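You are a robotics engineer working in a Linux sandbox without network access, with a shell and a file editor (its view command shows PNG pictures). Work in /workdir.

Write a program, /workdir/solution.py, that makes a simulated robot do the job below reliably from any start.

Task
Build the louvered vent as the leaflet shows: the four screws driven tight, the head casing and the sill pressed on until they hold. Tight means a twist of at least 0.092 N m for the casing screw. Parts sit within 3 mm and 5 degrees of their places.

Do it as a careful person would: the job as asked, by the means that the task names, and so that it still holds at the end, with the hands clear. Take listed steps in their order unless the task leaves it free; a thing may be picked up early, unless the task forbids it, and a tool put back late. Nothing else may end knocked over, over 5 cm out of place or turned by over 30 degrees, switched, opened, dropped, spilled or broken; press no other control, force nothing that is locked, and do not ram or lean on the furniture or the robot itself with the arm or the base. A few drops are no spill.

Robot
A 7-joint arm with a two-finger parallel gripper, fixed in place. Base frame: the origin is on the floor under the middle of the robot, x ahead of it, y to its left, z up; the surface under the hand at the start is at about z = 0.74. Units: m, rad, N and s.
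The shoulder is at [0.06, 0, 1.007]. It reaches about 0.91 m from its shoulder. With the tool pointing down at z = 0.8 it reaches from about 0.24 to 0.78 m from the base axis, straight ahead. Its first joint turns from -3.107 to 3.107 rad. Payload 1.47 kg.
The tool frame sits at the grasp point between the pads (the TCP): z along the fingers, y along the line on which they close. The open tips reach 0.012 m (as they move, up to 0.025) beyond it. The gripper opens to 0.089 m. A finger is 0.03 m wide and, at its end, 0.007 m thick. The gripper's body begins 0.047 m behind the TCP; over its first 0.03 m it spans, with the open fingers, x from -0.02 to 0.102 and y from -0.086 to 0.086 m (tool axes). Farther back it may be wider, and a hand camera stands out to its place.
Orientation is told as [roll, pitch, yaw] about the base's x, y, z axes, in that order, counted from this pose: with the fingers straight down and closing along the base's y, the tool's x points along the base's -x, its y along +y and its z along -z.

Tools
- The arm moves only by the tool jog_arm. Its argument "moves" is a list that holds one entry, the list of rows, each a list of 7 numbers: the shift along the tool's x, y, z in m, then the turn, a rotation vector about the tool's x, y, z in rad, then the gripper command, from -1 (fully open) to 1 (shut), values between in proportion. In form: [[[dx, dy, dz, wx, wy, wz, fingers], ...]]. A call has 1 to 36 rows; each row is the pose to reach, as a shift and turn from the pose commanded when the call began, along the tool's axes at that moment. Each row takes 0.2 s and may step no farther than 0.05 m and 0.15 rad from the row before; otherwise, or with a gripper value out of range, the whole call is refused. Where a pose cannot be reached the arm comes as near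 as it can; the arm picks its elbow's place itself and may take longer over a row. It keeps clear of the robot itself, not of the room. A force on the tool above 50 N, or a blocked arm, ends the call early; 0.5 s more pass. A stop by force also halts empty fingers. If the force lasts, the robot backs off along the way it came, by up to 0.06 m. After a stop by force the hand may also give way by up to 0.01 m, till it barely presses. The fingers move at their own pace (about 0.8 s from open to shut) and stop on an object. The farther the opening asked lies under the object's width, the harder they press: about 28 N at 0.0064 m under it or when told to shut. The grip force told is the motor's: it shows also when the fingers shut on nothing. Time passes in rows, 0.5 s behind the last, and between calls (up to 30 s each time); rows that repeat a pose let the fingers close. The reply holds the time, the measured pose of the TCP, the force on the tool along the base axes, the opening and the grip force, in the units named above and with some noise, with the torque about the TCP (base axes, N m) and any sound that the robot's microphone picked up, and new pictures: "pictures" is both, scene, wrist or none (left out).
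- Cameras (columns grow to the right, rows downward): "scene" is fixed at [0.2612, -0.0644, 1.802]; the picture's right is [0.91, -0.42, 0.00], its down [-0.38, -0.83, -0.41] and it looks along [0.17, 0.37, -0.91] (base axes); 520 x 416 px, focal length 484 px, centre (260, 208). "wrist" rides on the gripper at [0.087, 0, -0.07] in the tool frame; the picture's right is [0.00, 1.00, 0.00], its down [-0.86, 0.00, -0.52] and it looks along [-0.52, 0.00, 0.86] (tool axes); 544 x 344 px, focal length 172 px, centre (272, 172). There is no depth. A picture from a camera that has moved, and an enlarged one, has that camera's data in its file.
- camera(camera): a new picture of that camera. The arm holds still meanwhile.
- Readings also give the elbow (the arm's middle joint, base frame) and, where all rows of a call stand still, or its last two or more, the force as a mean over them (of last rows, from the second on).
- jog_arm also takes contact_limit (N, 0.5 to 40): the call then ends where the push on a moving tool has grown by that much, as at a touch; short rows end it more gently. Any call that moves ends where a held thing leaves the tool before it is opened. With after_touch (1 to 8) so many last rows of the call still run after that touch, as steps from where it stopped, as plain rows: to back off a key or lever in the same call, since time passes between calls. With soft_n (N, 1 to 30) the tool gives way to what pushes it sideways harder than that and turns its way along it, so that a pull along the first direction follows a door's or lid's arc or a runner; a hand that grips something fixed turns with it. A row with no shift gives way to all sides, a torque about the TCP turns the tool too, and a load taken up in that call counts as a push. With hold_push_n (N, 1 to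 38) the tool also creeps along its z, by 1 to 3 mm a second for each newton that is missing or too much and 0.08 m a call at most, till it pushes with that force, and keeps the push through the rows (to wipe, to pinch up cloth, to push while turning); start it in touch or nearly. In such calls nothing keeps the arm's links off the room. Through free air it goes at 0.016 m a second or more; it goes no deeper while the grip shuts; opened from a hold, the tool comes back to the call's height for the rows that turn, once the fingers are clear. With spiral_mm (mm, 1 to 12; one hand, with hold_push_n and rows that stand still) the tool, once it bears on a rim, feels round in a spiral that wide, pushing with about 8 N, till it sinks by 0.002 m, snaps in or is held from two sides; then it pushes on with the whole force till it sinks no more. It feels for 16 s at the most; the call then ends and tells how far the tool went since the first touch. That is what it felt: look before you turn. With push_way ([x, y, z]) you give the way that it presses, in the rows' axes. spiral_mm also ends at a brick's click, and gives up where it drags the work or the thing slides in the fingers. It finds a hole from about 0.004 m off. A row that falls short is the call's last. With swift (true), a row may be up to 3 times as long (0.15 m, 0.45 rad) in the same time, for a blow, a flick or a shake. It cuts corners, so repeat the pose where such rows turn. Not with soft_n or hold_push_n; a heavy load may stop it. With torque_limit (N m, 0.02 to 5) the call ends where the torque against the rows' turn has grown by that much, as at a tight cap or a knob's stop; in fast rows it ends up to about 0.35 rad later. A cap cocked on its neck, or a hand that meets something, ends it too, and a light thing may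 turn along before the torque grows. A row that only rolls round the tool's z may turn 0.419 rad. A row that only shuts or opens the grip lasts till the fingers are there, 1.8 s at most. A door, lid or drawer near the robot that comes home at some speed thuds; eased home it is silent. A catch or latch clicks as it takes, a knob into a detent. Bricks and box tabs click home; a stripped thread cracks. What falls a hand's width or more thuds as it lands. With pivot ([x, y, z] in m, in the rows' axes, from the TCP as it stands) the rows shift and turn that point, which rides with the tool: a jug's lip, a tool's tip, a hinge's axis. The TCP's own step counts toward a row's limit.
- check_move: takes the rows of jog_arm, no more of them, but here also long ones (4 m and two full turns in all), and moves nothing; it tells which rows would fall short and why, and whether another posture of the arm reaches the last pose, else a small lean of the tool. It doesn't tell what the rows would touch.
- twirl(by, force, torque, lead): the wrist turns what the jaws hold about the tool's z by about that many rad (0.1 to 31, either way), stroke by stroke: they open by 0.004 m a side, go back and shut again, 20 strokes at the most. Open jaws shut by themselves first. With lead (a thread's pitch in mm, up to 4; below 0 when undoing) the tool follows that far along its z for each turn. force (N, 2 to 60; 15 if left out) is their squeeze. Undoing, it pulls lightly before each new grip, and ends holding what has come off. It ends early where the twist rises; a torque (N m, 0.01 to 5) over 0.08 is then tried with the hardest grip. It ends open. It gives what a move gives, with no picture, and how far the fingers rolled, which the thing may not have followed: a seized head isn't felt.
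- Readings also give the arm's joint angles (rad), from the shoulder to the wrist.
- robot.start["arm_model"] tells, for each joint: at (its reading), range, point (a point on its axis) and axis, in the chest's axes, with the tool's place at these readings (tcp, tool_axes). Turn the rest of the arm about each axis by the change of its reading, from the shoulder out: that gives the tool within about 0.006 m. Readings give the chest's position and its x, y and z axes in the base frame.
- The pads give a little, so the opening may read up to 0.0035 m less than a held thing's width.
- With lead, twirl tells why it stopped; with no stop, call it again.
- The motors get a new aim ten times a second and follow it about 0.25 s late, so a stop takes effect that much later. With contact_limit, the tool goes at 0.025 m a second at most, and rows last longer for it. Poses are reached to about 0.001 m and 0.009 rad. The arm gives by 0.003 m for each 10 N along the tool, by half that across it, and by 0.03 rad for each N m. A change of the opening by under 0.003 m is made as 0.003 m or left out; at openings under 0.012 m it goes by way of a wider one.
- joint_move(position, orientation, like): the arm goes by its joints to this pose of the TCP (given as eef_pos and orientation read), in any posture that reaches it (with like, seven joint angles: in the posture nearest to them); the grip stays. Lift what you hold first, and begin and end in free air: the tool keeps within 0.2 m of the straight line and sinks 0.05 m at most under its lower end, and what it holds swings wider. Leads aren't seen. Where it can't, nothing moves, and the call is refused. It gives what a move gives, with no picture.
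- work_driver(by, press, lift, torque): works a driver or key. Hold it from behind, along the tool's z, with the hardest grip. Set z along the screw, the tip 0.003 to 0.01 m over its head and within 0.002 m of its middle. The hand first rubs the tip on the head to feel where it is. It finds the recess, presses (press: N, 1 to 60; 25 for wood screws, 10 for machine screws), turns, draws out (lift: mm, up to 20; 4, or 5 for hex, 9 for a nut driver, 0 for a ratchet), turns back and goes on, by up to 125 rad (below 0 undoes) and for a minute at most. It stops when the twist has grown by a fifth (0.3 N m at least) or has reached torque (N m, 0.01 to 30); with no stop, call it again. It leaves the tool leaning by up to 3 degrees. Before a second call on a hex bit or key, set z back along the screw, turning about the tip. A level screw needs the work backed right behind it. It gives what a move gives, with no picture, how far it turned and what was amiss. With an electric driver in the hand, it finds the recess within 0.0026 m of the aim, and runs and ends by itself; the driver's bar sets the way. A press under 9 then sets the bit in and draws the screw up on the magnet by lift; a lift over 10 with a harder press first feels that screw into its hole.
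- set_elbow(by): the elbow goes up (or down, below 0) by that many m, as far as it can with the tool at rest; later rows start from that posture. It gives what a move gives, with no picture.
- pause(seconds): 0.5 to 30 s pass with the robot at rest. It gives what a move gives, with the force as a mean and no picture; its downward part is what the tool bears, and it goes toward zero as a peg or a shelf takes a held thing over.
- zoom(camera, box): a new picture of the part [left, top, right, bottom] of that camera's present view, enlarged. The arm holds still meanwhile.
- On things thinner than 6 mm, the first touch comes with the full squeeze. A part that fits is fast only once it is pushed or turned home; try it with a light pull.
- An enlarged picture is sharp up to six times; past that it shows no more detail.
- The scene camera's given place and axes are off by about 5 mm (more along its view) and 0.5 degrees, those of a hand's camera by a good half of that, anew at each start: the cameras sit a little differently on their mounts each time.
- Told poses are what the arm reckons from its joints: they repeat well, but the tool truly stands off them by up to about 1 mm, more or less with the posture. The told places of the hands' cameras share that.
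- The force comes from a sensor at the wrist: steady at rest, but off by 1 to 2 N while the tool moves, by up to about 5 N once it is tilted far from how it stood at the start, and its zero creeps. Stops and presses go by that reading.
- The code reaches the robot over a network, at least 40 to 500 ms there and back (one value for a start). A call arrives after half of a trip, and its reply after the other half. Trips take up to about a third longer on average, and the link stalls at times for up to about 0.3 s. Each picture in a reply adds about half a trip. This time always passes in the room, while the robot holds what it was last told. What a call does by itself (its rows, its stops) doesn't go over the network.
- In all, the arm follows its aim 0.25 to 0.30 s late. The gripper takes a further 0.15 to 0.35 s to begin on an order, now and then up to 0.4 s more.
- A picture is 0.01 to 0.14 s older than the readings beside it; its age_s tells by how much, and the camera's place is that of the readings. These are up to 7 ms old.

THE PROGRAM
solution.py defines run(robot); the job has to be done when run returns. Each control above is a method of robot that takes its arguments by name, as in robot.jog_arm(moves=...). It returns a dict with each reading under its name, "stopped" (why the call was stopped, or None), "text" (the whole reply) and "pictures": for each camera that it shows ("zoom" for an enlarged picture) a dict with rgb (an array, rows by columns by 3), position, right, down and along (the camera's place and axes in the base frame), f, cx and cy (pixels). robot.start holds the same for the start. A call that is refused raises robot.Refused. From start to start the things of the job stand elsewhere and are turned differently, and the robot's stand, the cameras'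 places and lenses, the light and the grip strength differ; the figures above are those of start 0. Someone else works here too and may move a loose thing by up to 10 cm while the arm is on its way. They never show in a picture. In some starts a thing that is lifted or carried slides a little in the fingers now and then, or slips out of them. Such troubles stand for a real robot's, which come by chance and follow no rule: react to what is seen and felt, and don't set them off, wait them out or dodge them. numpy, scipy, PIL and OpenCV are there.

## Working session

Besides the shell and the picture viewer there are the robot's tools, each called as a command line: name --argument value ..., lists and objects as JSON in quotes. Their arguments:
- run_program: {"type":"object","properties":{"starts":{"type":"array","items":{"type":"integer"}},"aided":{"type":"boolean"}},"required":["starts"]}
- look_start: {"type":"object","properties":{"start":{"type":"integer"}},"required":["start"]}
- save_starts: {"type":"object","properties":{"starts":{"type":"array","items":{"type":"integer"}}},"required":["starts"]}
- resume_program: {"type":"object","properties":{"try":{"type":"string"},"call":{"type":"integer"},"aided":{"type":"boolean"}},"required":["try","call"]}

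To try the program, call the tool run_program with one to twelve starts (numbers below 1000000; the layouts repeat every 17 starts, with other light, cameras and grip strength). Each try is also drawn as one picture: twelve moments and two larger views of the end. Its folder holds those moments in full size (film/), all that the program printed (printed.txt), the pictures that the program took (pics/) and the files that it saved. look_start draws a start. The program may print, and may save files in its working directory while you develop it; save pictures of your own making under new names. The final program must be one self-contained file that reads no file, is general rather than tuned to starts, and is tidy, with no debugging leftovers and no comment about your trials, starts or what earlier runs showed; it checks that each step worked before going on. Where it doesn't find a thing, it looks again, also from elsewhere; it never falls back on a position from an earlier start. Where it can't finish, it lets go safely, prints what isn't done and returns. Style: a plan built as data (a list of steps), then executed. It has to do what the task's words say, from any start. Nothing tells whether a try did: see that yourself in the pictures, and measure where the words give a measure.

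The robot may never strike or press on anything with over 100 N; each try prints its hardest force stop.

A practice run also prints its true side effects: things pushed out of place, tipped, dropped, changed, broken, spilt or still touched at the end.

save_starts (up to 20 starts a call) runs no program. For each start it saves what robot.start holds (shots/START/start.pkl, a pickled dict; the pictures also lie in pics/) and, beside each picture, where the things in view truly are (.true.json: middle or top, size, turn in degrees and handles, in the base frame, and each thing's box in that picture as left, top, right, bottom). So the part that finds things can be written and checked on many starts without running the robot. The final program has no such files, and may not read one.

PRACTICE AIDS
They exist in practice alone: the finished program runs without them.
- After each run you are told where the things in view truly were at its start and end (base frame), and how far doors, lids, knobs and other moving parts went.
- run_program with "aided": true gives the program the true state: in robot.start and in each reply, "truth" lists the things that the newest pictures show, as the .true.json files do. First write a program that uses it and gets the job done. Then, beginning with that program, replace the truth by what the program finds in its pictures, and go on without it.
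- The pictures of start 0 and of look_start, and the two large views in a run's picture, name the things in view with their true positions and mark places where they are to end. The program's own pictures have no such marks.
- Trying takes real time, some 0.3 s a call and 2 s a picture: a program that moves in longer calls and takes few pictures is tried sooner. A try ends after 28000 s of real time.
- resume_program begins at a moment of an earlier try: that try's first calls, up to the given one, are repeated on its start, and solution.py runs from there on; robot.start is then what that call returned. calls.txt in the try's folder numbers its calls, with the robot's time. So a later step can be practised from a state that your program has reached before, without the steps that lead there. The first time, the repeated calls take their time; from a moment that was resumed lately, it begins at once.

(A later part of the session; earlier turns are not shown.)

run_program --starts '[111,112,113,114,115,116,117,118,119,120,121,122]'

```text
start 111: the program ran to its end; ended at 793 s after 340 calls; force stops 0; side effects: none; picture: runs/091_start111/film.png
truly, at the start (base frame, m): louver slat middle [0.378, 0.15, 0.774], turned 0.0 degrees; louver slat middle [0.406, 0.15, 0.774], turned 0.0 degrees; louver slat middle [0.434, 0.15, 0.774], turned 0.0 degrees; louver slat middle [0.462, 0.15, 0.774], turned 0.0 degrees; louver slat middle [0.49, 0.15, 0.774], turned 0.0 degrees; louver slat middle [0.518, 0.15, 0.774], turned 0.0 degrees; louver slat middle [0.546, 0.15, 0.774], turned 0.0 degrees; louver slat middle [0.574, 0.15, 0.774], turned 0.0 degrees; louver slat middle [0.602, 0.15, 0.774], turned 0.0 degrees; side casing middle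 [0.346, -0.115, 0.746], turned -91.0 degrees; side casing middle [0.409, -0.129, 0.746], turned -87.0 degrees; head casing middle [0.43, -0.404, 0.755], turned -90.0 degrees; dark sill middle [0.402, -0.501, 0.753], turned 92.0 degrees; casing screw middle [0.348, -0.312, 0.743], turned -171.0 degrees; electric cross screwdriver middle [0.618, -0.418, 0.899], turned -88.0 degrees; way bar (green end pushed in: it drives in; red: o middle [0.613, -0.418, 0.848], slid to 0.005 (shut -0.005, open 0.005)
truly, at the end (base frame, m): louver slat middle [0.378, 0.15, 0.774], turned 0.0 degrees; louver slat middle [0.406, 0.15, 0.774], turned 0.0 degrees; louver slat middle [0.434, 0.15, 0.774], turned 0.0 degrees; louver slat middle [0.462, 0.15, 0.774], turned 0.0 degrees; louver slat middle [0.553, -0.207, 0.743], turned 151.0 degrees; louver slat middle [0.556, -0.149, 0.767], turned -90.0 degrees; louver slat middle [0.555, -0.121, 0.767], turned -90.0 degrees; louver slat middle [0.556, -0.093, 0.767], turned -90.0 degrees; louver slat middle [0.555, -0.065, 0.767], turned -90.0 degrees; side casing middle [0.346, -0.115, 0.746], turned -91.0 degrees; side casing middle [0.409, -0.129, 0.746], turned -87.0 degrees; head casing middle [0.43, -0.404, 0.755], turned -90.0 degrees; dark sill middle [0.402, -0.501, 0.753], turned 92.0 degrees; casing screw middle [0.521, -0.606, 0.743], turned -66.0 degrees; casing screw middle [0.549, -0.46, 0.743], turned -164.0 degrees; casing screw middle [0.348, -0.312, 0.743], turned -171.0 degrees
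truly, parts that move: way bar (green end pushed in: it drives in; red: o slides from -5 (shut) to 5 (open) mm: 5 at the start, 5 to 5 on the way, 5 at the end
slat 5: the slat is not home in its grooves
slat 5: the arm was stopped on its way: fell short
slat 5: the part is caught where it lies
slat 5: no way to take or shift the slat
slat 5: the fingers missed the slat
slat 5: the part is caught where it lies
slat 5: no way to take or shift the slat
slat 5: the part is caught where it lies
Not done: slat 5, slat 6, slat 7, slat 8, slat 9, measure the frame once more, far side casing, check the far side casing, near side casing, check the near side casing, stand screw 1, stand screw 2, stand screw 3, stand screw 4, drive screw 1, drive screw 2, drive screw 3, drive screw 4, put the driver back, sill, head casing, stand clear

start 112: the program ran to its end; ended at 1095 s after 595 calls; force stops 0; side effects: none; picture: runs/091_start112/film.png
truly, at the start (base frame, m): louver slat middle [0.126, 0.479, 0.774], turned 45.0 degrees; louver slat middle [0.146, 0.499, 0.774], turned 45.0 degrees; louver slat middle [0.166, 0.519, 0.774], turned 45.0 degrees; louver slat middle [0.185, 0.539, 0.774], turned 45.0 degrees; louver slat middle [0.205, 0.559, 0.774], turned 45.0 degrees; louver slat middle [0.225, 0.578, 0.774], turned 45.0 degrees; louver slat middle [0.245, 0.598, 0.774], turned 45.0 degrees; louver slat middle [0.265, 0.618, 0.774], turned 45.0 degrees; louver slat middle [0.284, 0.638, 0.774], turned 45.0 degrees; side casing middle [0.333, 0.217, 0.746], turned -48.0 degrees; side casing middle [0.36, 0.293, 0.746], turned -39.0 degrees; head casing middle [0.551, 0.13, 0.755], turned -66.0 degrees; dark sill middle [0.629,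 0.05, 0.753], turned -49.0 degrees; casing screw middle [0.609, 0.256, 0.743], turned 42.0 degrees; casing screw middle [0.72, -0.023, 0.743], turned -36.0 degrees; casing screw middle [0.751, -0.07, 0.743], turned 24.0 degrees
truly, at the end (base frame, m): louver slat middle [0.385, 0.473, 0.767], turned -45.0 degrees; louver slat middle [0.543, 0.314, 0.767], turned -45.0 degrees; louver slat middle [0.522, 0.333, 0.767], turned -45.0 degrees; louver slat middle [0.503, 0.353, 0.767], turned -45.0 degrees; louver slat middle [0.483, 0.373, 0.767], turned -45.0 degrees; louver slat middle [0.463, 0.393, 0.767], turned -45.0 degrees; louver slat middle [0.444, 0.413, 0.767], turned -45.0 degrees; louver slat middle [0.424, 0.432, 0.767], turned -45.0 degrees; louver slat middle [0.404, 0.452, 0.767], turned -45.0 degrees; side casing middle [0.411, 0.341, 0.796], turned -45.0 degrees; side casing middle [0.516, 0.445, 0.796], turned 135.0 degrees; head casing middle [0.58, 0.276, 0.805], turned -45.0 degrees; dark sill middle [0.353, 0.503, 0.804], turned 135.0 degrees; vent frame middle [0.464, 0.393, 0.769], turned -45.0 degrees; electric cross screwdriver middle [0.757, 0.247, 0.899], turned -56.0 degrees; way bar (green end pushed in: it drives in; red: o middle [0.753, 0.245, 0.848], slid to 0.005 (shut -0.005, open 0.005)
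truly, parts that move: way bar (green end pushed in: it drives in; red: o slides from -5 (shut) to 5 (open) mm: 5 at the start, 5 to 5 on the way, 5 at the end
The vent is built.

start 113: the program ran to its end; ended at 1087 s after 593 calls; force stops 1, the hardest at 50 N; side effects: none; picture: runs/091_start113/film.png
truly, at the start (base frame, m): louver slat middle [0.161, 0.373, 0.774], turned 45.0 degrees; louver slat middle [0.181, 0.393, 0.774], turned 45.0 degrees; louver slat middle [0.201, 0.413, 0.774], turned 45.0 degrees; louver slat middle [0.221, 0.433, 0.774], turned 45.0 degrees; louver slat middle [0.241, 0.452, 0.774], turned 45.0 degrees; louver slat middle [0.26, 0.472, 0.774], turned 45.0 degrees; louver slat middle [0.28, 0.492, 0.774], turned 45.0 degrees; louver slat middle [0.3, 0.512, 0.774], turned 45.0 degrees; louver slat middle [0.32, 0.532, 0.774], turned 45.0 degrees; side casing middle [0.321, 0.152, 0.746], turned -50.0 degrees; side casing middle [0.369, 0.213, 0.746], turned -45.0 degrees; head casing middle [0.598, 0.023, 0.755], turned -43.0 degrees; dark sill middle [0.669, -0.022, 0.753], turned -31.0 degrees; casing screw middle [0.809, -0.027, 0.743], turned 123.0 degrees
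truly, at the end (base frame, m): louver slat middle [0.42, 0.366, 0.767], turned 135.0 degrees; louver slat middle [0.578, 0.207, 0.767], turned 135.0 degrees; louver slat middle [0.558, 0.227, 0.767], turned -45.0 degrees; louver slat middle [0.538, 0.247, 0.767], turned -45.0 degrees; louver slat middle [0.519, 0.267, 0.767], turned -45.0 degrees; louver slat middle [0.499, 0.287, 0.767], turned -45.0 degrees; louver slat middle [0.479, 0.307, 0.767], turned -45.0 degrees; louver slat middle [0.459, 0.326, 0.767], turned -45.0 degrees; louver slat middle [0.44, 0.346, 0.767], turned -45.0 degrees; side casing middle [0.447, 0.234, 0.796], turned 135.0 degrees; side casing middle [0.551, 0.339, 0.796], turned -45.0 degrees; head casing middle [0.616, 0.17, 0.805], turned -45.0 degrees; dark sill middle [0.389, 0.397, 0.804], turned -45.0 degrees; casing screw middle [0.521, 0.16, 0.793], turned -1.0 degrees; vent frame middle [0.499, 0.287, 0.769], turned -45.0 degrees; vent leaflet middle [0.69, 0.464, 0.873], turned -49.0 degrees
truly, parts that move: way bar (green end pushed in: it drives in; red: o slides from -5 (shut) to 5 (open) mm: 5 at the start, 5 to 5 on the way, 5 at the end
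The vent is built.

start 114: the program ran to its end; ended at 1039 s after 584 calls; force stops 0; side effects: none; picture: runs/091_start114/film.png
truly, at the start (base frame, m): louver slat middle [0.161, 0.373, 0.774], turned 45.0 degrees; louver slat middle [0.181, 0.393, 0.774], turned 45.0 degrees; louver slat middle [0.201, 0.413, 0.774], turned 45.0 degrees; louver slat middle [0.221, 0.433, 0.774], turned 45.0 degrees; louver slat middle [0.241, 0.452, 0.774], turned 45.0 degrees; louver slat middle [0.26, 0.472, 0.774], turned 45.0 degrees; louver slat middle [0.28, 0.492, 0.774], turned 45.0 degrees; louver slat middle [0.3, 0.512, 0.774], turned 45.0 degrees; louver slat middle [0.32, 0.532, 0.774], turned 45.0 degrees; side casing middle [0.302, 0.157, 0.746], turned -45.0 degrees; side casing middle [0.439, 0.146, 0.746], turned -42.0 degrees; head casing middle [0.587, -0.011, 0.755], turned -49.0 degrees; dark sill middle [0.643, -0.035, 0.753], turned -45.0 degrees; casing screw middle [0.412, 0.024, 0.743], turned -146.0 degrees; vent frame middle [0.499, 0.286, 0.769], turned -45.0 degrees; electric cross screwdriver middle [0.7, 0.144, 0.899], turned -37.0 degrees
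truly, at the end (base frame, m): louver slat middle [0.42, 0.366, 0.767], turned 135.0 degrees; louver slat middle [0.579, 0.208, 0.767], turned 135.0 degrees; louver slat middle [0.559, 0.227, 0.767], turned -45.0 degrees; louver slat middle [0.539, 0.247, 0.767], turned -45.0 degrees; louver slat middle [0.519, 0.267, 0.767], turned -45.0 degrees; louver slat middle [0.5, 0.287, 0.767], turned -45.0 degrees; louver slat middle [0.479, 0.306, 0.767], turned -45.0 degrees; louver slat middle [0.46, 0.326, 0.767], turned -45.0 degrees; louver slat middle [0.44, 0.346, 0.767], turned -45.0 degrees; side casing middle [0.552, 0.338, 0.796], turned -45.0 degrees; side casing middle [0.447, 0.234, 0.796], turned -45.0 degrees; head casing middle [0.616, 0.169, 0.805], turned -45.0 degrees; dark sill middle [0.389, 0.397, 0.804], turned 135.0 degrees; vent frame middle [0.499, 0.286, 0.769], turned -45.0 degrees; electric cross screwdriver middle [0.702, 0.146, 0.899], turned -37.0 degrees; way bar (green end pushed in: it drives in; red: o middle [0.699, 0.141, 0.849], slid to 0.005 (shut -0.005, open 0.005)
truly, parts that move: way bar (green end pushed in: it drives in; red: o slides from -5 (shut) to 5 (open) mm: 5 at the start, 5 to 5 on the way, 5 at the end; electric cross screwdriver shaft turns from 0 (shut) to 360 (open) degrees: -14.1 at the start, -7556.1 to -14.1 on the way, -7556.1 at the end
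The vent is built.

start 115: the program ran to its end; ended at 1028 s after 595 calls; force stops 0; side effects: none; picture: runs/091_start115/film.png
truly, at the start (base frame, m): louver slat middle [0.055, 0.479, 0.774], turned 45.0 degrees; louver slat middle [0.075, 0.499, 0.774], turned 45.0 degrees; louver slat middle [0.095, 0.519, 0.774], turned 45.0 degrees; louver slat middle [0.115, 0.539, 0.774], turned 45.0 degrees; louver slat middle [0.134, 0.559, 0.774], turned 45.0 degrees; louver slat middle [0.154, 0.578, 0.774], turned 45.0 degrees; louver slat middle [0.174, 0.598, 0.774], turned 45.0 degrees; louver slat middle [0.194, 0.618, 0.774], turned 45.0 degrees; louver slat middle [0.214, 0.638, 0.774], turned 45.0 degrees; side casing middle [0.254, 0.204, 0.746], turned -48.0 degrees; side casing middle [0.3, 0.302, 0.746], turned -46.0 degrees; head casing middle [0.48, 0.166, 0.755], turned -45.0 degrees; dark sill middle [0.551, 0.045, 0.753], turned -39.0 degrees; casing screw middle [0.452, 0.055, 0.743], turned -36.0 degrees; casing screw middle [0.495, 0.087, 0.743], turned -98.0 degrees; electric cross screwdriver middle [0.629, 0.278, 0.899], turned -55.0 degrees
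truly, at the end (base frame, m): louver slat middle [0.314, 0.473, 0.767], turned -45.0 degrees; louver slat middle [0.472, 0.314, 0.767], turned -45.0 degrees; louver slat middle [0.452, 0.334, 0.767], turned -45.0 degrees; louver slat middle [0.432, 0.353, 0.767], turned -45.0 degrees; louver slat middle [0.413, 0.373, 0.767], turned -45.0 degrees; louver slat middle [0.393, 0.393, 0.767], turned -45.0 degrees; louver slat middle [0.373, 0.413, 0.767], turned -45.0 degrees; louver slat middle [0.353, 0.432, 0.767], turned -45.0 degrees; louver slat middle [0.333, 0.452, 0.767], turned -45.0 degrees; side casing middle [0.445, 0.445, 0.796], turned 135.0 degrees; side casing middle [0.341, 0.34, 0.796], turned -45.0 degrees; head casing middle [0.51, 0.276, 0.805], turned -45.0 degrees; dark sill middle [0.283, 0.503, 0.804], turned -45.0 degrees; vent frame middle [0.393, 0.393, 0.769], turned -45.0 degrees; electric cross screwdriver middle [0.626, 0.279, 0.899], turned -55.0 degrees; way bar (green end pushed in: it drives in; red: o middle [0.623, 0.276, 0.848], slid to 0.005 (shut -0.005, open 0.005)
truly, parts that move: way bar (green end pushed in: it drives in; red: o slides from -5 (shut) to 5 (open) mm: 5 at the start, 5 to 5 on the way, 5 at the end; electric cross screwdriver shaft turns from 0 (shut) to 360 (open) degrees: -0.4 at the start, -7544.4 to -0.4 on the way, -7544.4 at the end
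The vent is built.

start 116: the program ran to its end; ended at 1243 s after 618 calls; force stops 0; side effects: none; picture: runs/091_start116/film.png
truly, at the start (base frame, m): louver slat middle [0.232, 0.515, 0.774], turned 45.0 degrees; louver slat middle [0.252, 0.535, 0.774], turned 45.0 degrees; louver slat middle [0.272, 0.554, 0.774], turned 45.0 degrees; louver slat middle [0.291, 0.574, 0.774], turned 45.0 degrees; louver slat middle [0.311, 0.594, 0.774], turned 45.0 degrees; louver slat middle [0.331, 0.614, 0.774], turned 45.0 degrees; louver slat middle [0.351, 0.634, 0.774], turned 45.0 degrees; louver slat middle [0.371, 0.653, 0.774], turned 45.0 degrees; louver slat middle [0.39, 0.673, 0.774], turned 45.0 degrees; side casing middle [0.426, 0.254, 0.746], turned -41.0 degrees; side casing middle [0.458, 0.363, 0.746], turned -41.0 degrees; head casing middle [0.659, 0.181, 0.755], turned 154.0 degrees; dark sill middle [0.765, 0.113, 0.753], turned -43.0 degrees; vent frame middle [0.569, 0.428, 0.769], turned -45.0 degrees
truly, at the end (base frame, m): louver slat middle [0.49, 0.507, 0.767], turned -45.0 degrees; louver slat middle [0.649, 0.349, 0.767], turned -45.0 degrees; louver slat middle [0.629, 0.369, 0.767], turned -45.0 degrees; louver slat middle [0.609, 0.389, 0.767], turned -45.0 degrees; louver slat middle [0.589, 0.408, 0.767], turned -45.0 degrees; louver slat middle [0.57, 0.429, 0.767], turned -45.0 degrees; louver slat middle [0.55, 0.448, 0.767], turned -45.0 degrees; louver slat middle [0.53, 0.468, 0.767], turned -45.0 degrees; louver slat middle [0.511, 0.488, 0.767], turned -45.0 degrees; side casing middle [0.517, 0.376, 0.796], turned -45.0 degrees; side casing middle [0.622, 0.48, 0.796], turned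 135.0 degrees; head casing middle [0.687, 0.311, 0.805], turned -45.0 degrees; dark sill middle [0.459, 0.538, 0.804], turned -45.0 degrees; vent frame middle [0.57, 0.428, 0.769], turned -45.0 degrees; electric cross screwdriver middle [0.868, 0.307, 0.899], turned -87.0 degrees; vent leaflet middle [0.73, 0.651, 0.873], turned -41.0 degrees
truly, parts that move: way bar (green end pushed in: it drives in; red: o slides from -5 (shut) to 5 (open) mm: 5 at the start, 5 to 5 on the way, 5 at the end; electric cross screwdriver shaft turns from 0 (shut) to 360 (open) degrees: 0 at the start, -5659.8 to 0 on the way, -5659.8 at the end
far side casing: the side casing is no longer seen where it was
The vent is built.

start 117: the program ran to its end; ended at 1048 s after 625 calls; force stops 0; side effects: none; picture: runs/091_start117/film.png
truly, at the start (base frame, m): louver slat middle [0.328, 0.2, 0.774], turned 0.0 degrees; louver slat middle [0.356, 0.2, 0.774], turned 0.0 degrees; louver slat middle [0.384, 0.2, 0.774], turned 0.0 degrees; louver slat middle [0.412, 0.2, 0.774], turned 0.0 degrees; louver slat middle [0.44, 0.2, 0.774], turned 0.0 degrees; louver slat middle [0.468, 0.2, 0.774], turned 0.0 degrees; louver slat middle [0.496, 0.2, 0.774], turned 0.0 degrees; louver slat middle [0.524, 0.2, 0.774], turned 0.0 degrees; louver slat middle [0.552, 0.2, 0.774], turned 0.0 degrees; side casing middle [0.289, -0.032, 0.746], turned -87.0 degrees; side casing middle [0.379, -0.128, 0.746], turned -95.0 degrees; head casing middle [0.363, -0.357, 0.755], turned -79.0 degrees; dark sill middle [0.38, -0.43, 0.753], turned -90.0 degrees; casing screw middle [0.267, -0.505, 0.743], turned 129.0 degrees; casing screw middle [0.289, -0.561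, 0.743], turned -105.0 degrees; casing screw middle [0.463, -0.465, 0.743], turned -110.0 degrees
truly, at the end (base frame, m): louver slat middle [0.506, 0.012, 0.767], turned 90.0 degrees; louver slat middle [0.506, -0.212, 0.767], turned 90.0 degrees; louver slat middle [0.505, -0.184, 0.767], turned 90.0 degrees; louver slat middle [0.506, -0.156, 0.767], turned 90.0 degrees; louver slat middle [0.505, -0.128, 0.767], turned -90.0 degrees; louver slat middle [0.505, -0.1, 0.767], turned -90.0 degrees; louver slat middle [0.505, -0.072, 0.767], turned -90.0 degrees; louver slat middle [0.505, -0.044, 0.767], turned -90.0 degrees; louver slat middle [0.506, -0.016, 0.767], turned -90.0 degrees; side casing middle [0.579, -0.1, 0.796], turned -90.0 degrees; side casing middle [0.431, -0.101, 0.796], turned 90.0 degrees; head casing middle [0.505, -0.266, 0.805], turned -90.0 degrees; dark sill middle [0.506, 0.056, 0.804], turned -90.0 degrees; vent frame middle [0.505, -0.1, 0.769], turned -90.0 degrees; electric cross screwdriver middle [0.585, -0.405, 0.899], turned -54.0 degrees; vent leaflet middle [0.75, -0.08, 0.873], turned -83.0 degrees
truly, parts that move: way bar (green end pushed in: it drives in; red: o slides from -5 (shut) to 5 (open) mm: 5 at the start, 5 to 5 on the way, 5 at the end; electric cross screwdriver shaft turns from 0 (shut) to 360 (open) degrees: -0 at the start, -7471.1 to -0 on the way, -7471.1 at the end
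stand screw 2: the fingers missed the screw
The vent is built.

start 118: the program ran to its end; ended at 926 s after 490 calls; force stops 0; side effects: none; picture: runs/091_start118/film.png
truly, at the start (base frame, m): louver slat middle [0.161, 0.515, 0.774], turned 45.0 degrees; louver slat middle [0.181, 0.535, 0.774], turned 45.0 degrees; louver slat middle [0.201, 0.554, 0.774], turned 45.0 degrees; louver slat middle [0.221, 0.574, 0.774], turned 45.0 degrees; louver slat middle [0.241, 0.594, 0.774], turned 45.0 degrees; louver slat middle [0.26, 0.614, 0.774], turned 45.0 degrees; louver slat middle [0.28, 0.634, 0.774], turned 45.0 degrees; louver slat middle [0.3, 0.653, 0.774], turned 45.0 degrees; louver slat middle [0.32, 0.673, 0.774], turned 45.0 degrees; side casing middle [0.312, 0.304, 0.746], turned -49.0 degrees; side casing middle [0.354, 0.383, 0.746], turned -45.0 degrees; head casing middle [0.582, 0.163, 0.755], turned -44.0 degrees; dark sill middle [0.643, 0.089, 0.753], turned -56.0 degrees; vent frame middle [0.499, 0.428, 0.769], turned -45.0 degrees
truly, at the end (base frame, m): louver slat middle [0.419, 0.508, 0.767], turned -45.0 degrees; louver slat middle [0.578, 0.35, 0.767], turned -45.0 degrees; louver slat middle [0.557, 0.369, 0.767], turned -45.0 degrees; louver slat middle [0.538, 0.389, 0.767], turned -45.0 degrees; louver slat middle [0.518, 0.409, 0.767], turned -45.0 degrees; louver slat middle [0.498, 0.428, 0.767], turned -45.0 degrees; louver slat middle [0.478, 0.448, 0.767], turned -45.0 degrees; louver slat middle [0.458, 0.468, 0.767], turned -45.0 degrees; louver slat middle [0.439, 0.488, 0.767], turned -45.0 degrees; side casing middle [0.446, 0.376, 0.796], turned -45.0 degrees; side casing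 middle [0.551, 0.481, 0.796], turned 135.0 degrees; head casing middle [0.582, 0.163, 0.755], turned -44.0 degrees; dark sill middle [0.643, 0.089, 0.753], turned -56.0 degrees; casing screw middle [0.476, 0.555, 0.803], turned -85.0 degrees; casing screw middle [0.521, 0.254, 0.743], turned -92.0 degrees; casing screw middle [0.372, 0.45, 0.803], turned -22.0 degrees
truly, parts that move: way bar (green end pushed in: it drives in; red: o slides from -5 (shut) to 5 (open) mm: 5 at the start, 5 to 5 on the way, 5 at the end; electric cross screwdriver shaft turns from 0 (shut) to 360 (open) degrees: -0 at the start, -0 to -0 on the way, -0 at the end
stand screw 3: no way to take or shift the screw
stand screw 4: no way to take or shift the screw
stand screw 4: no way to take or shift the screw
stand screw 4: no way to take or shift the screw
stand screw 4: no way to take or shift the screw
stand screw 4: no way to take or shift the screw
stand screw 4: no way to take or shift the screw
stand screw 4: no way to take or shift the screw
stand screw 4: no way to take or shift the screw
Not done: stand screw 4, drive screw 1, drive screw 2, drive screw 3, drive screw 4, put the driver back, sill, head casing, stand clear

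start 119: the program ran to its end; ended at 1334 s after 608 calls; force stops 0; side effects: none; picture: runs/091_start119/film.png
truly, at the start (base frame, m): louver slat middle [0.126, 0.55, 0.774], turned 45.0 degrees; louver slat middle [0.146, 0.57, 0.774], turned 45.0 degrees; louver slat middle [0.166, 0.59, 0.774], turned 45.0 degrees; louver slat middle [0.185, 0.609, 0.774], turned 45.0 degrees; louver slat middle [0.205, 0.629, 0.774], turned 45.0 degrees; louver slat middle [0.225, 0.649, 0.774], turned 45.0 degrees; louver slat middle [0.245, 0.669, 0.774], turned 45.0 degrees; louver slat middle [0.265, 0.689, 0.774], turned 45.0 degrees; louver slat middle [0.284, 0.708, 0.774], turned 45.0 degrees; side casing middle [0.297, 0.303, 0.746], turned -45.0 degrees; side casing middle [0.331, 0.399, 0.746], turned 135.0 degrees; head casing middle [0.563, 0.205, 0.755], turned -46.0 degrees; dark sill middle [0.608, 0.11, 0.753], turned 138.0 degrees; vent frame middle [0.463, 0.463, 0.769], turned -45.0 degrees
truly, at the end (base frame, m): louver slat middle [0.384, 0.543, 0.767], turned -45.0 degrees; louver slat middle [0.542, 0.384, 0.767], turned -45.0 degrees; louver slat middle [0.523, 0.404, 0.767], turned -45.0 degrees; louver slat middle [0.503, 0.424, 0.767], turned -45.0 degrees; louver slat middle [0.483, 0.444, 0.767], turned -45.0 degrees; louver slat middle [0.463, 0.463, 0.767], turned -45.0 degrees; louver slat middle [0.443, 0.483, 0.767], turned -45.0 degrees; louver slat middle [0.424, 0.503, 0.767], turned -45.0 degrees; louver slat middle [0.404, 0.523, 0.767], turned -45.0 degrees; side casing middle [0.411, 0.411, 0.796], turned -45.0 degrees; side casing middle [0.516, 0.516, 0.796], turned -45.0 degrees; head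 casing middle [0.58, 0.347, 0.805], turned -45.0 degrees; dark sill middle [0.353, 0.573, 0.804], turned 135.0 degrees; vent frame middle [0.463, 0.463, 0.769], turned -45.0 degrees; electric cross screwdriver middle [0.75, 0.34, 0.899], turned -27.0 degrees; vent leaflet middle [0.569, 0.7, 0.873], turned -46.0 degrees
truly, parts that move: way bar (green end pushed in: it drives in; red: o slides from -5 (shut) to 5 (open) mm: 5 at the start, 5 to 5 on the way, 5 at the end; electric cross screwdriver shaft turns from 0 (shut) to 360 (open) degrees: -1861.8 at the start, -7426.2 to -1861.8 on the way, -7426.2 at the end
sill: the sill is no longer seen where it was
The vent is built.

start 120: the program ran to its end; ended at 1053 s after 599 calls; force stops 0; side effects: none; picture: runs/091_start120/film.png
truly, at the start (base frame, m): louver slat middle [0.055, 0.55, 0.774], turned 45.0 degrees; louver slat middle [0.075, 0.57, 0.774], turned 45.0 degrees; louver slat middle [0.095, 0.59, 0.774], turned 45.0 degrees; louver slat middle [0.115, 0.61, 0.774], turned 45.0 degrees; louver slat middle [0.134, 0.629, 0.774], turned 45.0 degrees; louver slat middle [0.154, 0.649, 0.774], turned 45.0 degrees; louver slat middle [0.174, 0.669, 0.774], turned 45.0 degrees; louver slat middle [0.194, 0.689, 0.774], turned 45.0 degrees; louver slat middle [0.214, 0.708, 0.774], turned 45.0 degrees; side casing middle [0.229, 0.303, 0.746], turned -43.0 degrees; side casing middle [0.344, 0.324, 0.746], turned 136.0 degrees; head casing middle [0.478, 0.186, 0.755], turned -44.0 degrees; dark sill middle [0.77, 0.156, 0.753], turned -14.0 degrees; casing screw middle [0.351, 0.155, 0.743], turned -99.0 degrees; electric cross screwdriver middle [0.613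, 0.307, 0.899], turned -24.0 degrees; way bar (green end pushed in: it drives in; red: o middle [0.611, 0.303, 0.848], slid to 0.005 (shut -0.005, open 0.005)
truly, at the end (base frame, m): louver slat middle [0.314, 0.543, 0.767], turned -45.0 degrees; louver slat middle [0.473, 0.385, 0.767], turned -45.0 degrees; louver slat middle [0.452, 0.404, 0.767], turned -45.0 degrees; louver slat middle [0.433, 0.424, 0.767], turned -45.0 degrees; louver slat middle [0.413, 0.444, 0.767], turned -45.0 degrees; louver slat middle [0.393, 0.464, 0.767], turned -45.0 degrees; louver slat middle [0.373, 0.483, 0.767], turned -45.0 degrees; louver slat middle [0.353, 0.503, 0.767], turned -45.0 degrees; louver slat middle [0.334, 0.523, 0.767], turned -45.0 degrees; side casing middle [0.341, 0.411, 0.796], turned -45.0 degrees; side casing middle [0.446, 0.516, 0.796], turned -45.0 degrees; head casing middle [0.51, 0.346, 0.805], turned -45.0 degrees; dark sill middle [0.283, 0.574, 0.804], turned -45.0 degrees; vent frame middle [0.393, 0.463, 0.769], turned -45.0 degrees; electric cross screwdriver middle [0.614, 0.305, 0.899], turned -24.0 degrees; way bar (green end pushed in: it drives in; red: o middle [0.612, 0.302, 0.848], slid to 0.005 (shut -0.005, open 0.005)
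truly, parts that move: way bar (green end pushed in: it drives in; red: o slides from -5 (shut) to 5 (open) mm: 5 at the start, 5 to 5 on the way, 5 at the end; electric cross screwdriver shaft turns from 0 (shut) to 360 (open) degrees: -0 at the start, -7529.8 to -0 on the way, -7529.8 at the end
The vent is built.

start 121: the program ran to its end; ended at 1123 s after 663 calls; force stops 0; side effects: none; picture: runs/091_start121/film.png
truly, at the start (base frame, m): louver slat middle [0.197, 0.479, 0.774], turned 45.0 degrees; louver slat middle [0.216, 0.499, 0.774], turned 45.0 degrees; louver slat middle [0.236, 0.519, 0.774], turned 45.0 degrees; louver slat middle [0.256, 0.539, 0.774], turned 45.0 degrees; louver slat middle [0.276, 0.559, 0.774], turned 45.0 degrees; louver slat middle [0.296, 0.578, 0.774], turned 45.0 degrees; louver slat middle [0.315, 0.598, 0.774], turned 45.0 degrees; louver slat middle [0.335, 0.618, 0.774], turned 45.0 degrees; louver slat middle [0.355, 0.638, 0.774], turned 45.0 degrees; side casing middle [0.376, 0.235, 0.746], turned -45.0 degrees; side casing middle [0.365, 0.328, 0.746], turned -50.0 degrees; head casing middle [0.704, 0.172, 0.755], turned -45.0 degrees; dark sill middle [0.744, 0.078, 0.753], turned -50.0 degrees
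truly, at the end (base frame, m): louver slat middle [0.455, 0.472, 0.767], turned -45.0 degrees; louver slat middle [0.614, 0.314, 0.767], turned -45.0 degrees; louver slat middle [0.594, 0.333, 0.767], turned -45.0 degrees; louver slat middle [0.574, 0.353, 0.767], turned -45.0 degrees; louver slat middle [0.554, 0.373, 0.767], turned -45.0 degrees; louver slat middle [0.534, 0.393, 0.767], turned -45.0 degrees; louver slat middle [0.514, 0.412, 0.767], turned -45.0 degrees; louver slat middle [0.495, 0.432, 0.767], turned -45.0 degrees; louver slat middle [0.475, 0.453, 0.767], turned -45.0 degrees; side casing middle [0.587, 0.445, 0.796], turned -45.0 degrees; side casing middle [0.482, 0.34, 0.796], turned 135.0 degrees; head casing middle [0.651, 0.276, 0.805], turned -45.0 degrees; dark sill middle [0.424, 0.503, 0.804], turned -45.0 degrees; vent frame middle [0.534, 0.393, 0.769], turned -45.0 degrees; vent leaflet middle [0.633, 0.612, 0.873], turned -43.0 degrees; electric cross screwdriver middle [0.853, 0.288, 0.899], turned -19.0 degrees
truly, parts that move: way bar (green end pushed in: it drives in; red: o slides from -5 (shut) to 5 (open) mm: 5 at the start, 5 to 5 on the way, 5 at the end; electric cross screwdriver shaft turns from 0 (shut) to 360 (open) degrees: -0 at the start, -5707.3 to -0 on the way, -5707.3 at the end
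near side casing: the side casing slipped out of the fingers
drive screw 4: the screw is not tight
The vent is built.

start 122: the program ran to its end; ended at 1191 s after 610 calls; force stops 0; side effects: none; picture: runs/091_start122/film.png
truly, at the start (base frame, m): louver slat middle [0.197, 0.409, 0.774], turned 45.0 degrees; louver slat middle [0.216, 0.428, 0.774], turned 45.0 degrees; louver slat middle [0.236, 0.448, 0.774], turned 45.0 degrees; louver slat middle [0.256, 0.468, 0.774], turned 45.0 degrees; louver slat middle [0.276, 0.488, 0.774], turned 45.0 degrees; louver slat middle [0.296, 0.508, 0.774], turned 45.0 degrees; louver slat middle [0.315, 0.527, 0.774], turned 45.0 degrees; louver slat middle [0.335, 0.547, 0.774], turned 45.0 degrees; louver slat middle [0.355, 0.567, 0.774], turned 45.0 degrees; side casing middle [0.298, 0.242, 0.746], turned -41.0 degrees; side casing middle [0.408, 0.248, 0.746], turned -44.0 degrees; head casing middle [0.598, 0.069, 0.755], turned -34.0 degrees; dark sill middle [0.7, 0.01, 0.753], turned -43.0 degrees; vent frame middle [0.534, 0.322, 0.769], turned -45.0 degrees; electric cross screwdriver middle [0.795, 0.176, 0.899], turned -50.0 degrees; way bar (green end pushed in: it drives in; red: o middle [0.791, 0.173, 0.848], slid to 0.005 (shut -0.005, open 0.005)
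truly, at the end (base frame, m): louver slat middle [0.455, 0.401, 0.767], turned -45.0 degrees; louver slat middle [0.614, 0.243, 0.767], turned -45.0 degrees; louver slat middle [0.593, 0.262, 0.767], turned -45.0 degrees; louver slat middle [0.574, 0.283, 0.767], turned -45.0 degrees; louver slat middle [0.554, 0.302, 0.767], turned -45.0 degrees; louver slat middle [0.534, 0.322, 0.767], turned -45.0 degrees; louver slat middle [0.514, 0.342, 0.767], turned -45.0 degrees; louver slat middle [0.495, 0.362, 0.767], turned -45.0 degrees; louver slat middle [0.475, 0.382, 0.767], turned -45.0 degrees; side casing middle [0.587, 0.374, 0.796], turned 135.0 degrees; side casing middle [0.482, 0.269, 0.796], turned -45.0 degrees; head casing middle [0.651, 0.205, 0.805], turned -45.0 degrees; dark sill middle [0.424, 0.432, 0.804], turned -45.0 degrees; vent frame middle [0.534, 0.322, 0.769], turned -45.0 degrees; electric cross screwdriver middle [0.795, 0.174, 0.899], turned -49.0 degrees; vent leaflet middle [0.654, 0.519, 0.873], turned -50.0 degrees
truly, parts that move: way bar (green end pushed in: it drives in; red: o slides from -5 (shut) to 5 (open) mm: 5 at the start, 5 to 5 on the way, 5 at the end; electric cross screwdriver shaft turns from 0 (shut) to 360 (open) degrees: -0.2 at the start, -7575.1 to -0.2 on the way, -7575.1 at the end
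The vent is built.
```

View /workdir/runs/091_start111/film.png

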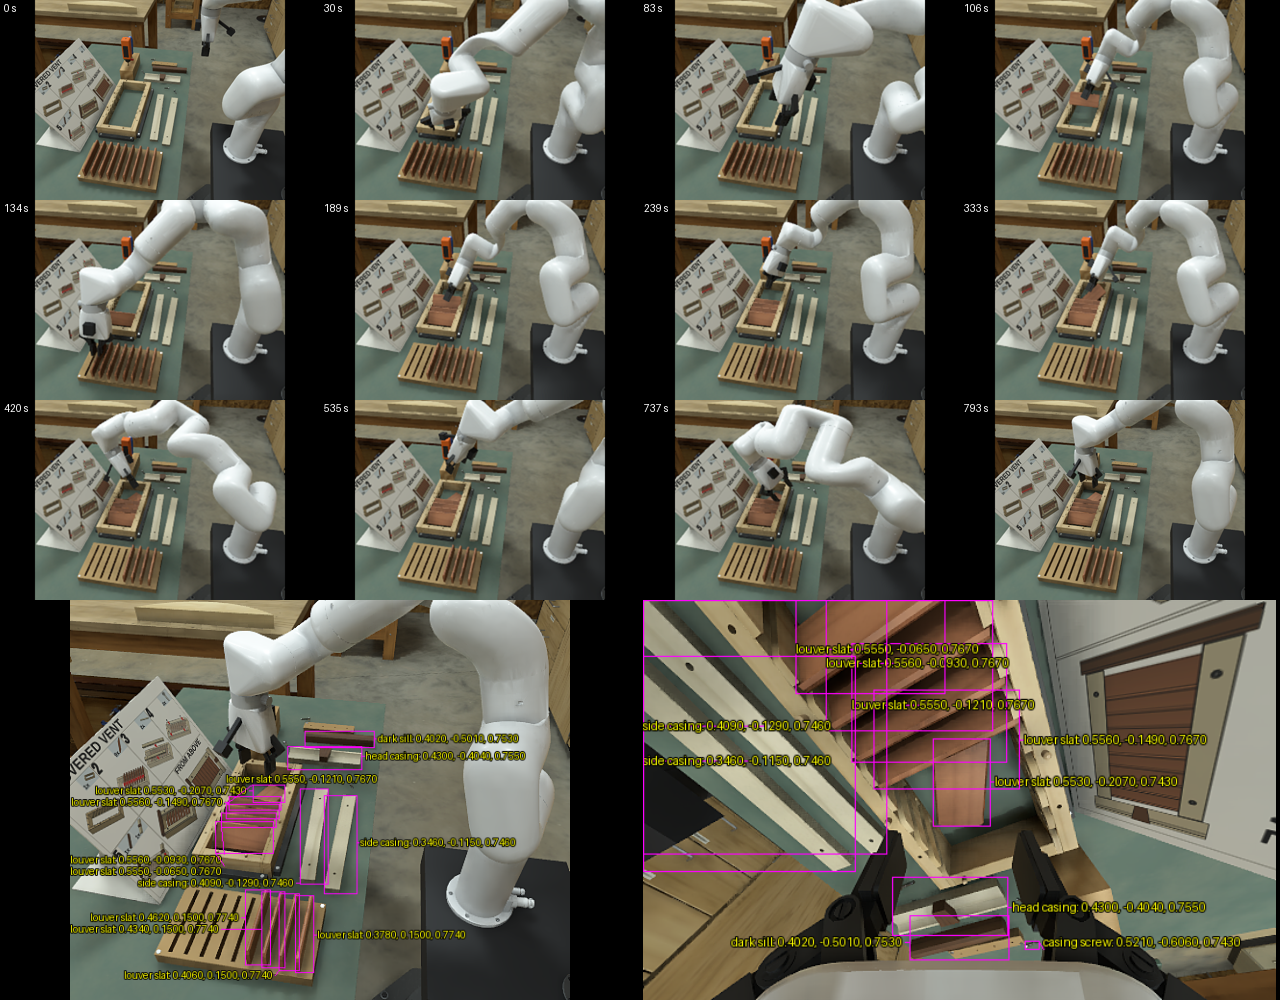

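```bash
cd /workdir; ls runs/091_start111 runs/091_start111/pics | head -120 | tr '\n' ' '; sed -n 95,175p runs/091_start111/calls.txt | cut -c1-220; cat dev/mk.py; cat dev/wrap.py
```

```text
runs/091_start111: calls.txt film film.png pics printed.txt solution.py  runs/091_start111/pics: 000_scene.json 000_scene.png 000_wrist.json 000_wrist.png 003_wrist.json 003_wrist.png 006_zoom.json 006_zoom.png 007_zoom.json 007_zoom.png 009_zoom.json 009_zoom.png 010_zoom.json 010_zoom.png 012_zoom.json 012_zoom.png 013_zoom.json 013_zoom.png 016_zoom.json 016_zoom.png 017_zoom.json 017_zoom.png 018_zoom.json 018_zoom.png 019_zoom.json 019_zoom.png 022_zoom.json 022_zoom.png 023_zoom.json 023_zoom.png 024_zoom.json 024_zoom.png 025_zoom.json 025_zoom.png 029_zoom.json 029_zoom.png 030_zoom.json 030_zoom.png 031_zoom.json 031_zoom.png 032_zoom.json 032_zoom.png 035_zoom.json 035_zoom.png 036_zoom.json 036_zoom.png 037_zoom.json 037_zoom.png 038_zoom.json 038_zoom.png 041_zoom.json 041_zoom.png 042_zoom.json 042_zoom.png 043_zoom.json 043_zoom.png 044_zoom.json 044_zoom.png 047_zoom.json 047_zoom.png 048_zoom.json 048_zoom.png 049_zoom.json 049_zoom.png 050_zoom.json 050_zoom.png 053_zoom.json 053_zoom.png 054_zoom.json 054_zoom.png 055_zoom.json 055_zoom.png 056_zoom.json 056_zoom.png 059_zoom.json 059_zoom.png 061_zoom.json 061_zoom.png 106_zoom.json 106_zoom.png 107_zoom.json 107_zoom.png 109_zoom.json 109_zoom.png 110_zoom.json 110_zoom.png 213_zoom.json 213_zoom.png 217_zoom.json 217_zoom.png 221_zoom.json 221_zoom.png 224_zoom.json 224_zoom.png 238_zoom.json 238_zoom.png 242_zoom.json 242_zoom.png 247_zoom.json 247_zoom.png 249_zoom.json 249_zoom.png 270_zoom.json 270_zoom.png 272_zoom.json 272_zoom.png 277_zoom.json 277_zoom.png 280_zoom.json 280_zoom.png 286_zoom.json 95 185.2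 s jog_arm
96 186.3 s jog_arm
97 189.0 s jog_arm
98 190.5 s jog_arm
99 191.7 s jog_arm
100 193.2 s jog_arm
101 198.9 s jog_arm
102 201.2 s jog_arm
103 204.7 s jog_arm
104 205.9 s jog_arm
105 207.5 s jog_arm
106 213.3 s jog_arm
107 214.8 s jog_arm
108 215.9 s jog_arm
109 218.0 s jog_arm
110 219.4 s jog_arm
111 220.8 s jog_arm
112 225.1 s jog_arm
113 226.3 s jog_arm
114 229.0 s jog_arm
115 230.5 s jog_arm
116 231.6 s jog_arm
117 233.1 s jog_arm
118 238.8 s jog_arm
119 241.1 s jog_arm
120 244.6 s jog_arm
121 245.9 s jog_arm
122 247.4 s jog_arm
123 253.2 s jog_arm
124 254.2 s jog_arm
125 256.3 s jog_arm
126 257.9 s jog_arm
127 259.2 s jog_arm
128 264.0 s jog_arm
129 265.0 s jog_arm
130 266.8 s jog_arm
131 267.8 s jog_arm
132 269.6 s jog_arm
133 270.7 s jog_arm
134 272.4 s jog_arm
135 273.5 s jog_arm
136 275.5 s jog_arm
137 277.4 s jog_arm
138 279.4 s jog_arm
139 280.4 s jog_arm
140 282.6 s jog_arm
141 283.6 s jog_arm
142 285.6 s jog_arm
143 287.4 s jog_arm
144 289.6 s jog_arm
145 290.6 s jog_arm
146 292.9 s jog_arm
147 294.3 s jog_arm
148 296.9 s jog_arm
149 298.2 s jog_arm
150 300.9 s jog_arm
151 302.1 s jog_arm
152 304.8 s jog_arm
153 305.9 s jog_arm
154 308.6 s jog_arm
155 309.8 s jog_arm
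156 312.4 s jog_arm
157 313.6 s jog_arm
158 316.3 s jog_arm
159 317.6 s jog_arm
160 320.1 s jog_arm
161 322.0 s jog_arm
162 324.6 s jog_arm
163 325.9 s jog_arm
164 328.4 s jog_arm
165 330.3 s jog_arm
166 333.1 s jog_arm
167 334.5 s jog_arm
168 336.4 s jog_arm
169 338.6 s jog_arm
170 345.2 s jog_arm
171 347.5 s jog_arm
172 349.6 s jog_arm
173 352.9 s jog_arm
174 354.1 s jog_arm
175 355.8 s jog_arm
"""mk.py [final] | [stop=STEP] [from=RUNDIR:STEP]"""
import sys,pickle,glob
src=''.join(open(f).read() for f in sorted(glob.glob('/workdir/dev/p[0-9]_*.py')))
a=dict((x.split('=',1)+[''])[:2] for x in sys.argv[1:])
if 'final' in a:
    import re; src=re.sub(r'(?m)^ *(note\(|LOG\.append\().*\n','',src)
else:
    src+=open('/workdir/dev/wrap.py').read()
    res=None
    if 'from' in a:
        d,what,*stp=a['from'].split(':'); d=glob.glob(f'/workdir/runs/{d}*')[0]
        n,state=pickle.load(open(d+'/log.pkl','rb'))[1][what]; res=pickle.dumps(((stp or [what])[0],n,state)); print('resume',d,'call',n)
    src+=f'STOP={a.get("stop")!r}\nRESUME={res!r}\n'
    if 'extra' in a: src+=open(a['extra']).read()
open('/workdir/solution.py','w').write(src); compile(src,'s','exec')


# ======== debug wrapper (not part of the final program)
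import pickle, time, copyreg, os
np.set_printoptions(precision=1, suppress=True, linewidth=200)
LOG=[]; TXT=[]; STATE={}
def note(*a):
    TXT.append(f'[{Proxy.n}] '+' '.join(str(x) for x in a))
_print=print
def print(*a):
    a=[str(x)[:90] for x in a]
    if 'job' in STATE: SAVED[f'@{Proxy.n}']=(Proxy.n,flat_state(STATE['job']))
    note('PRINT',*a); _print(f'[{Proxy.n}]',*a)
class Proxy:
    n=0; last=None; truth=None
    def __init__(s,r): s._r=r; s.start=r.start; s.Refused=r.Refused
    def __getattr__(s,name):
        f=getattr(s._r,name)
        def call(**k):
            r=f(**k); Proxy.n+=1; Proxy.last=r
            if name in('zoom','camera'): Proxy.truth=r.get('truth')
            else:
                heard=[l for l in r['text'].split('\n') if l.startswith('heard')]
                if r.get('stopped') or heard or 'hold_push_n' in k or STATE.get('verbose'): note('   ',name,{a:b for a,b in k.items() if a not in('moves','push_way')},'stop:',(r.get('stopped') or '').replace('the force on the tool changed by as much as was asked; the commanded pose now lies on the row\'s line, as far along as the tool got','touch'),heard,'F',r.get('force'),'M',r.get('moment'),'gap',r.get('finger_gap'),'z',r['eef_pos'][2])
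            return r
        return call
def PP(p): return (p.p,p.R)
def vinfo(v): return dict(n=v.n,cam=PP(v.camera),told=PP(v.told),table=v.table_,hand=v.hand_,truth=v.truth)
_vi=View.__init__
def vi(s,picture,correction,table,hand=()):
    _vi(s,picture,correction,table,hand); s.n=Proxy.n; s.table_=table; s.hand_=hand; s.truth=Proxy.truth
    LOG.append(dict(kind='view',step=STATE.get('what'),**vinfo(s)))
View.__init__=vi
def uv(p):
    j=STATE['job']; return ((j.frame.local(p) if j.frame else p)*1000)
_fit=View.fit
def fit(s,part,pose,play,reach):
    out,share=_fit(s,part,pose,play,reach); d=pose.inv()@out
    note('   fit',part.name,'share %.2f'%share,'at',uv(out.p),'d',d.p*1000,np.degrees(turn_of(d.R)))
    LOG.append(dict(kind='fit',step=STATE.get('what'),part=part.name,pose=PP(pose),out=PP(out),play=play,reach=reach,share=share,held=STATE['job'].part is part,**vinfo(s)))
    return out,share
View.fit=fit
_search=View.search
def search(s,faces,middle,span,step,count=1,spacing=0.03):
    r=_search(s,faces,middle,span,step,count,spacing)
    note('   search',faces[0][0],[('%.2f'%a,*np.round(uv(p.p)[:2]).astype(int).tolist()) for a,p in r])
    LOG.append(dict(kind='search',step=STATE.get('what'),faces=faces,middle=middle,span=span,stepsize=step,found=[(a,PP(p)) for a,p in r],**vinfo(s)))
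    return r
View.search=search
_hole=View.hole
def hole(s,place,diameter,reach):
    r=_hole(s,place,diameter,reach)
    note('   hole',None if r is None else uv(s.at_height(r,place[2])))
    LOG.append(dict(kind='hole',step=STATE.get('what'),place=place,diameter=diameter,reach=reach,pixel=r,**vinfo(s)))
    return r
View.hole=hole
_cal=Eye.calibrate
def cal(s,*a):
    r=_cal(s,*a); note('   cal',s.correction.p*1000,np.degrees(turn_of(s.correction.R))*10,'frame',r[0].p*1000,'%.2f'%np.degrees(r[0].yaw),'miss %.2f'%(r[1]*1000)); return r
Eye.calibrate=cal
_follow=Arm.follow
def follow(s,poses,*a,**k):
    r=_follow(s,poses,*a,**k)
    if r and 'contact_limit' not in k and 'hold_push_n' not in k:
        note('   FOLLOW',r,'q',np.round(s.q*100),'want',np.round(s.model.posture(poses[-1])*100) if s.model.posture(poses[-1]) is not None else None,'off',s.tool.gap_to(poses[-1]),s.reply['text'][:200].replace('\n',' | '))
    return r
Arm.follow=follow
_unwind=Arm.unwind
def unwind(s):
    q=s.q; t=s.reply.get('t'); _unwind(s); note('   UNWIND',q,s.q,'took',s.reply['t']-(t or 0))
Arm.unwind=unwind
_feel=Worker.feel
def feel(s,goal,*a,**k):
    r=_feel(s,goal,*a,**k); note('   feel short %.1f'%(r*1000),'tcp',uv(s.arm.tool.p),'q',s.arm.q); return r
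Worker.feel=feel
_shut=Worker.shut_on
def shut(s,part,*a):
    r=_shut(s,part,*a); note('   shut',part.name,r,'%.1f'%(s.arm.gap*1000),'tool z',np.round(s.frame.R.T@s.arm.tool.z*100)); return r
Worker.shut_on=shut
def held_truth(s,tag):
    LOG.append(dict(kind='held',tag=tag,n=Proxy.n,part=s.part.name,tool=PP(s.arm.tool),hold=PP(s.hold),step=STATE.get('what'),gap=s.arm.gap))
    pose=s.arm.tool@s.hold; c=pose@((s.part.bulk.min(0)+s.part.bulk.max(0))/2)
    ts=[t for t in Proxy.truth or [] if s.part.name.split()[-1].replace('screw','casing screw') in t['name'] and 'centre' in t]
    if ts:
        t=min(ts,key=lambda t:np.linalg.norm(c-t['centre']))
        if np.linalg.norm(c-t['centre'])<0.06: note('   TRUTH',tag,s.part.name,'d(tool)',s.arm.tool.R.T@(t['centre']-c)*1000,'tilt',t.get('tilt'),'exp %.0f'%np.degrees(np.arccos(min(1,pose.z[2]))),'dyaw %.0f'%((t['yaw']-np.degrees(pose.yaw)+45)%90-45),'gap %.1f'%(s.arm.gap*1000))
_travel=Worker.travel
def travel(s,goal):
    _travel(s,goal)
    if s.part and AIDED(): s.eye.look(s.arm.tool@s.hold@s.part.corners,0.02); held_truth(s,'refit')
Worker.travel=travel
def AIDED(): return 'truth' in STATE['robot'].start
_shut2=Worker.shut_on
def shut2(s,part,*a):
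    r=_shut2(s,part,*a)
    if r and AIDED(): s.eye.look(s.arm.tool@s.hold@part.corners,6*MM); held_truth(s,'shut')
    return r
Worker.shut_on=shut2
PARTS={k:v for k,v in list(globals().items()) if isinstance(v,Part)}
class Pk(pickle.Pickler):
    def persistent_id(s,o):
        for k,v in PARTS.items():
            if o is v: return k
        if isinstance(o,Proxy): return 'robot'
        if isinstance(o,type) and o.__name__ in globals() and o.__module__==Pose.__module__: return o.__name__
        if isinstance(o,View): return 'none'
class Un(pickle.Unpickler):
    def persistent_load(s,k): return STATE['robot'] if k=='robot' else None if k=='none' else globals()[k]
def flat_state(o):
    if isinstance(o,Part): return ('#part',[k for k,v in PARTS.items() if v is o][0])
    if isinstance(o,Proxy): return ('#robot',)
    if isinstance(o,View): return None
    if type(o).__name__ in ('Pose','Arm','Eye','Room','Job','Kinematics'):
        return ('#obj',type(o).__name__,{k:flat_state(v) for k,v in o.__dict__.items() if not(type(o).__name__=='Eye' and k=='arm') and k not in('reply','faults')})
    if isinstance(o,defaultdict): return ('#dd',[(flat_state(k),flat_state(v)) for k,v in o.items()])
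    if type(o).__name__=='Ground': return None
    if isinstance(o,dict): return ('#dict',[(flat_state(k),flat_state(v)) for k,v in o.items()])
    if isinstance(o,list): return [flat_state(v) for v in o]
    if isinstance(o,tuple): return ('#tuple',[flat_state(v) for v in o])
    return o
def unflat(o):
    if isinstance(o,list): return [unflat(v) for v in o]
    if isinstance(o,tuple):
        if o[0]=='#part': return PARTS[o[1]]
        if o[0]=='#robot': return STATE['robot']
        if o[0]=='#dd': return defaultdict(list,{unflat(k):unflat(v) for k,v in o[1]})
        if o[0]=='#dict': return {unflat(k):unflat(v) for k,v in o[1]}
        if o[0]=='#tuple': return tuple(unflat(v) for v in o[1])
        x=object.__new__(globals()[o[1]]); x.__dict__.update({k:unflat(v) for k,v in o[2].items()}); return x
    return o
SAVED={}
_carry=carry_out
def carry_out(job,step):
    STATE['job']=job; STATE['what']=step[0]
    SAVED[step[0]]=(Proxy.n,flat_state(job))
    note('==',step[0],'t',job.arm.reply.get('t'))
    if step[0]==STOP: raise SystemExit
    return _carry(job,step)
_run=run
def run(robot):
    global PLAN,Job
    robot=STATE['robot']=Proxy(robot)
    if RESUME:
        what,n,state=pickle.loads(RESUME); Proxy.n=n
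        job=unflat(state); job.faults=(Trouble,robot.Refused); job.eye.arm=job.arm; job.arm.reply={'text':'','stopped':None}; job.arm.__dict__.setdefault('sounds',[])
        PLAN=PLAN[[s[0] for s in PLAN].index(what):]
        cls=Job; job.room.put('frame',job.frame,*FRAME_BOXES)
        for k,v in EXTRA.items(): job.__dict__.setdefault(k,v)
        cls.__new__=lambda c,*a:job; cls.__init__=lambda s,*a:None
    try: _run(robot)
    except SystemExit: print('exit')
    finally:
        open('log.txt','w').write('\n'.join(TXT)+'\n'); pickle.dump((LOG,SAVED),open('log.pkl','wb'))
EXTRA={'tight':set(),'unloaded':None,'source':None,'astray':{},'tried':[],'driver_yaw':None}
```

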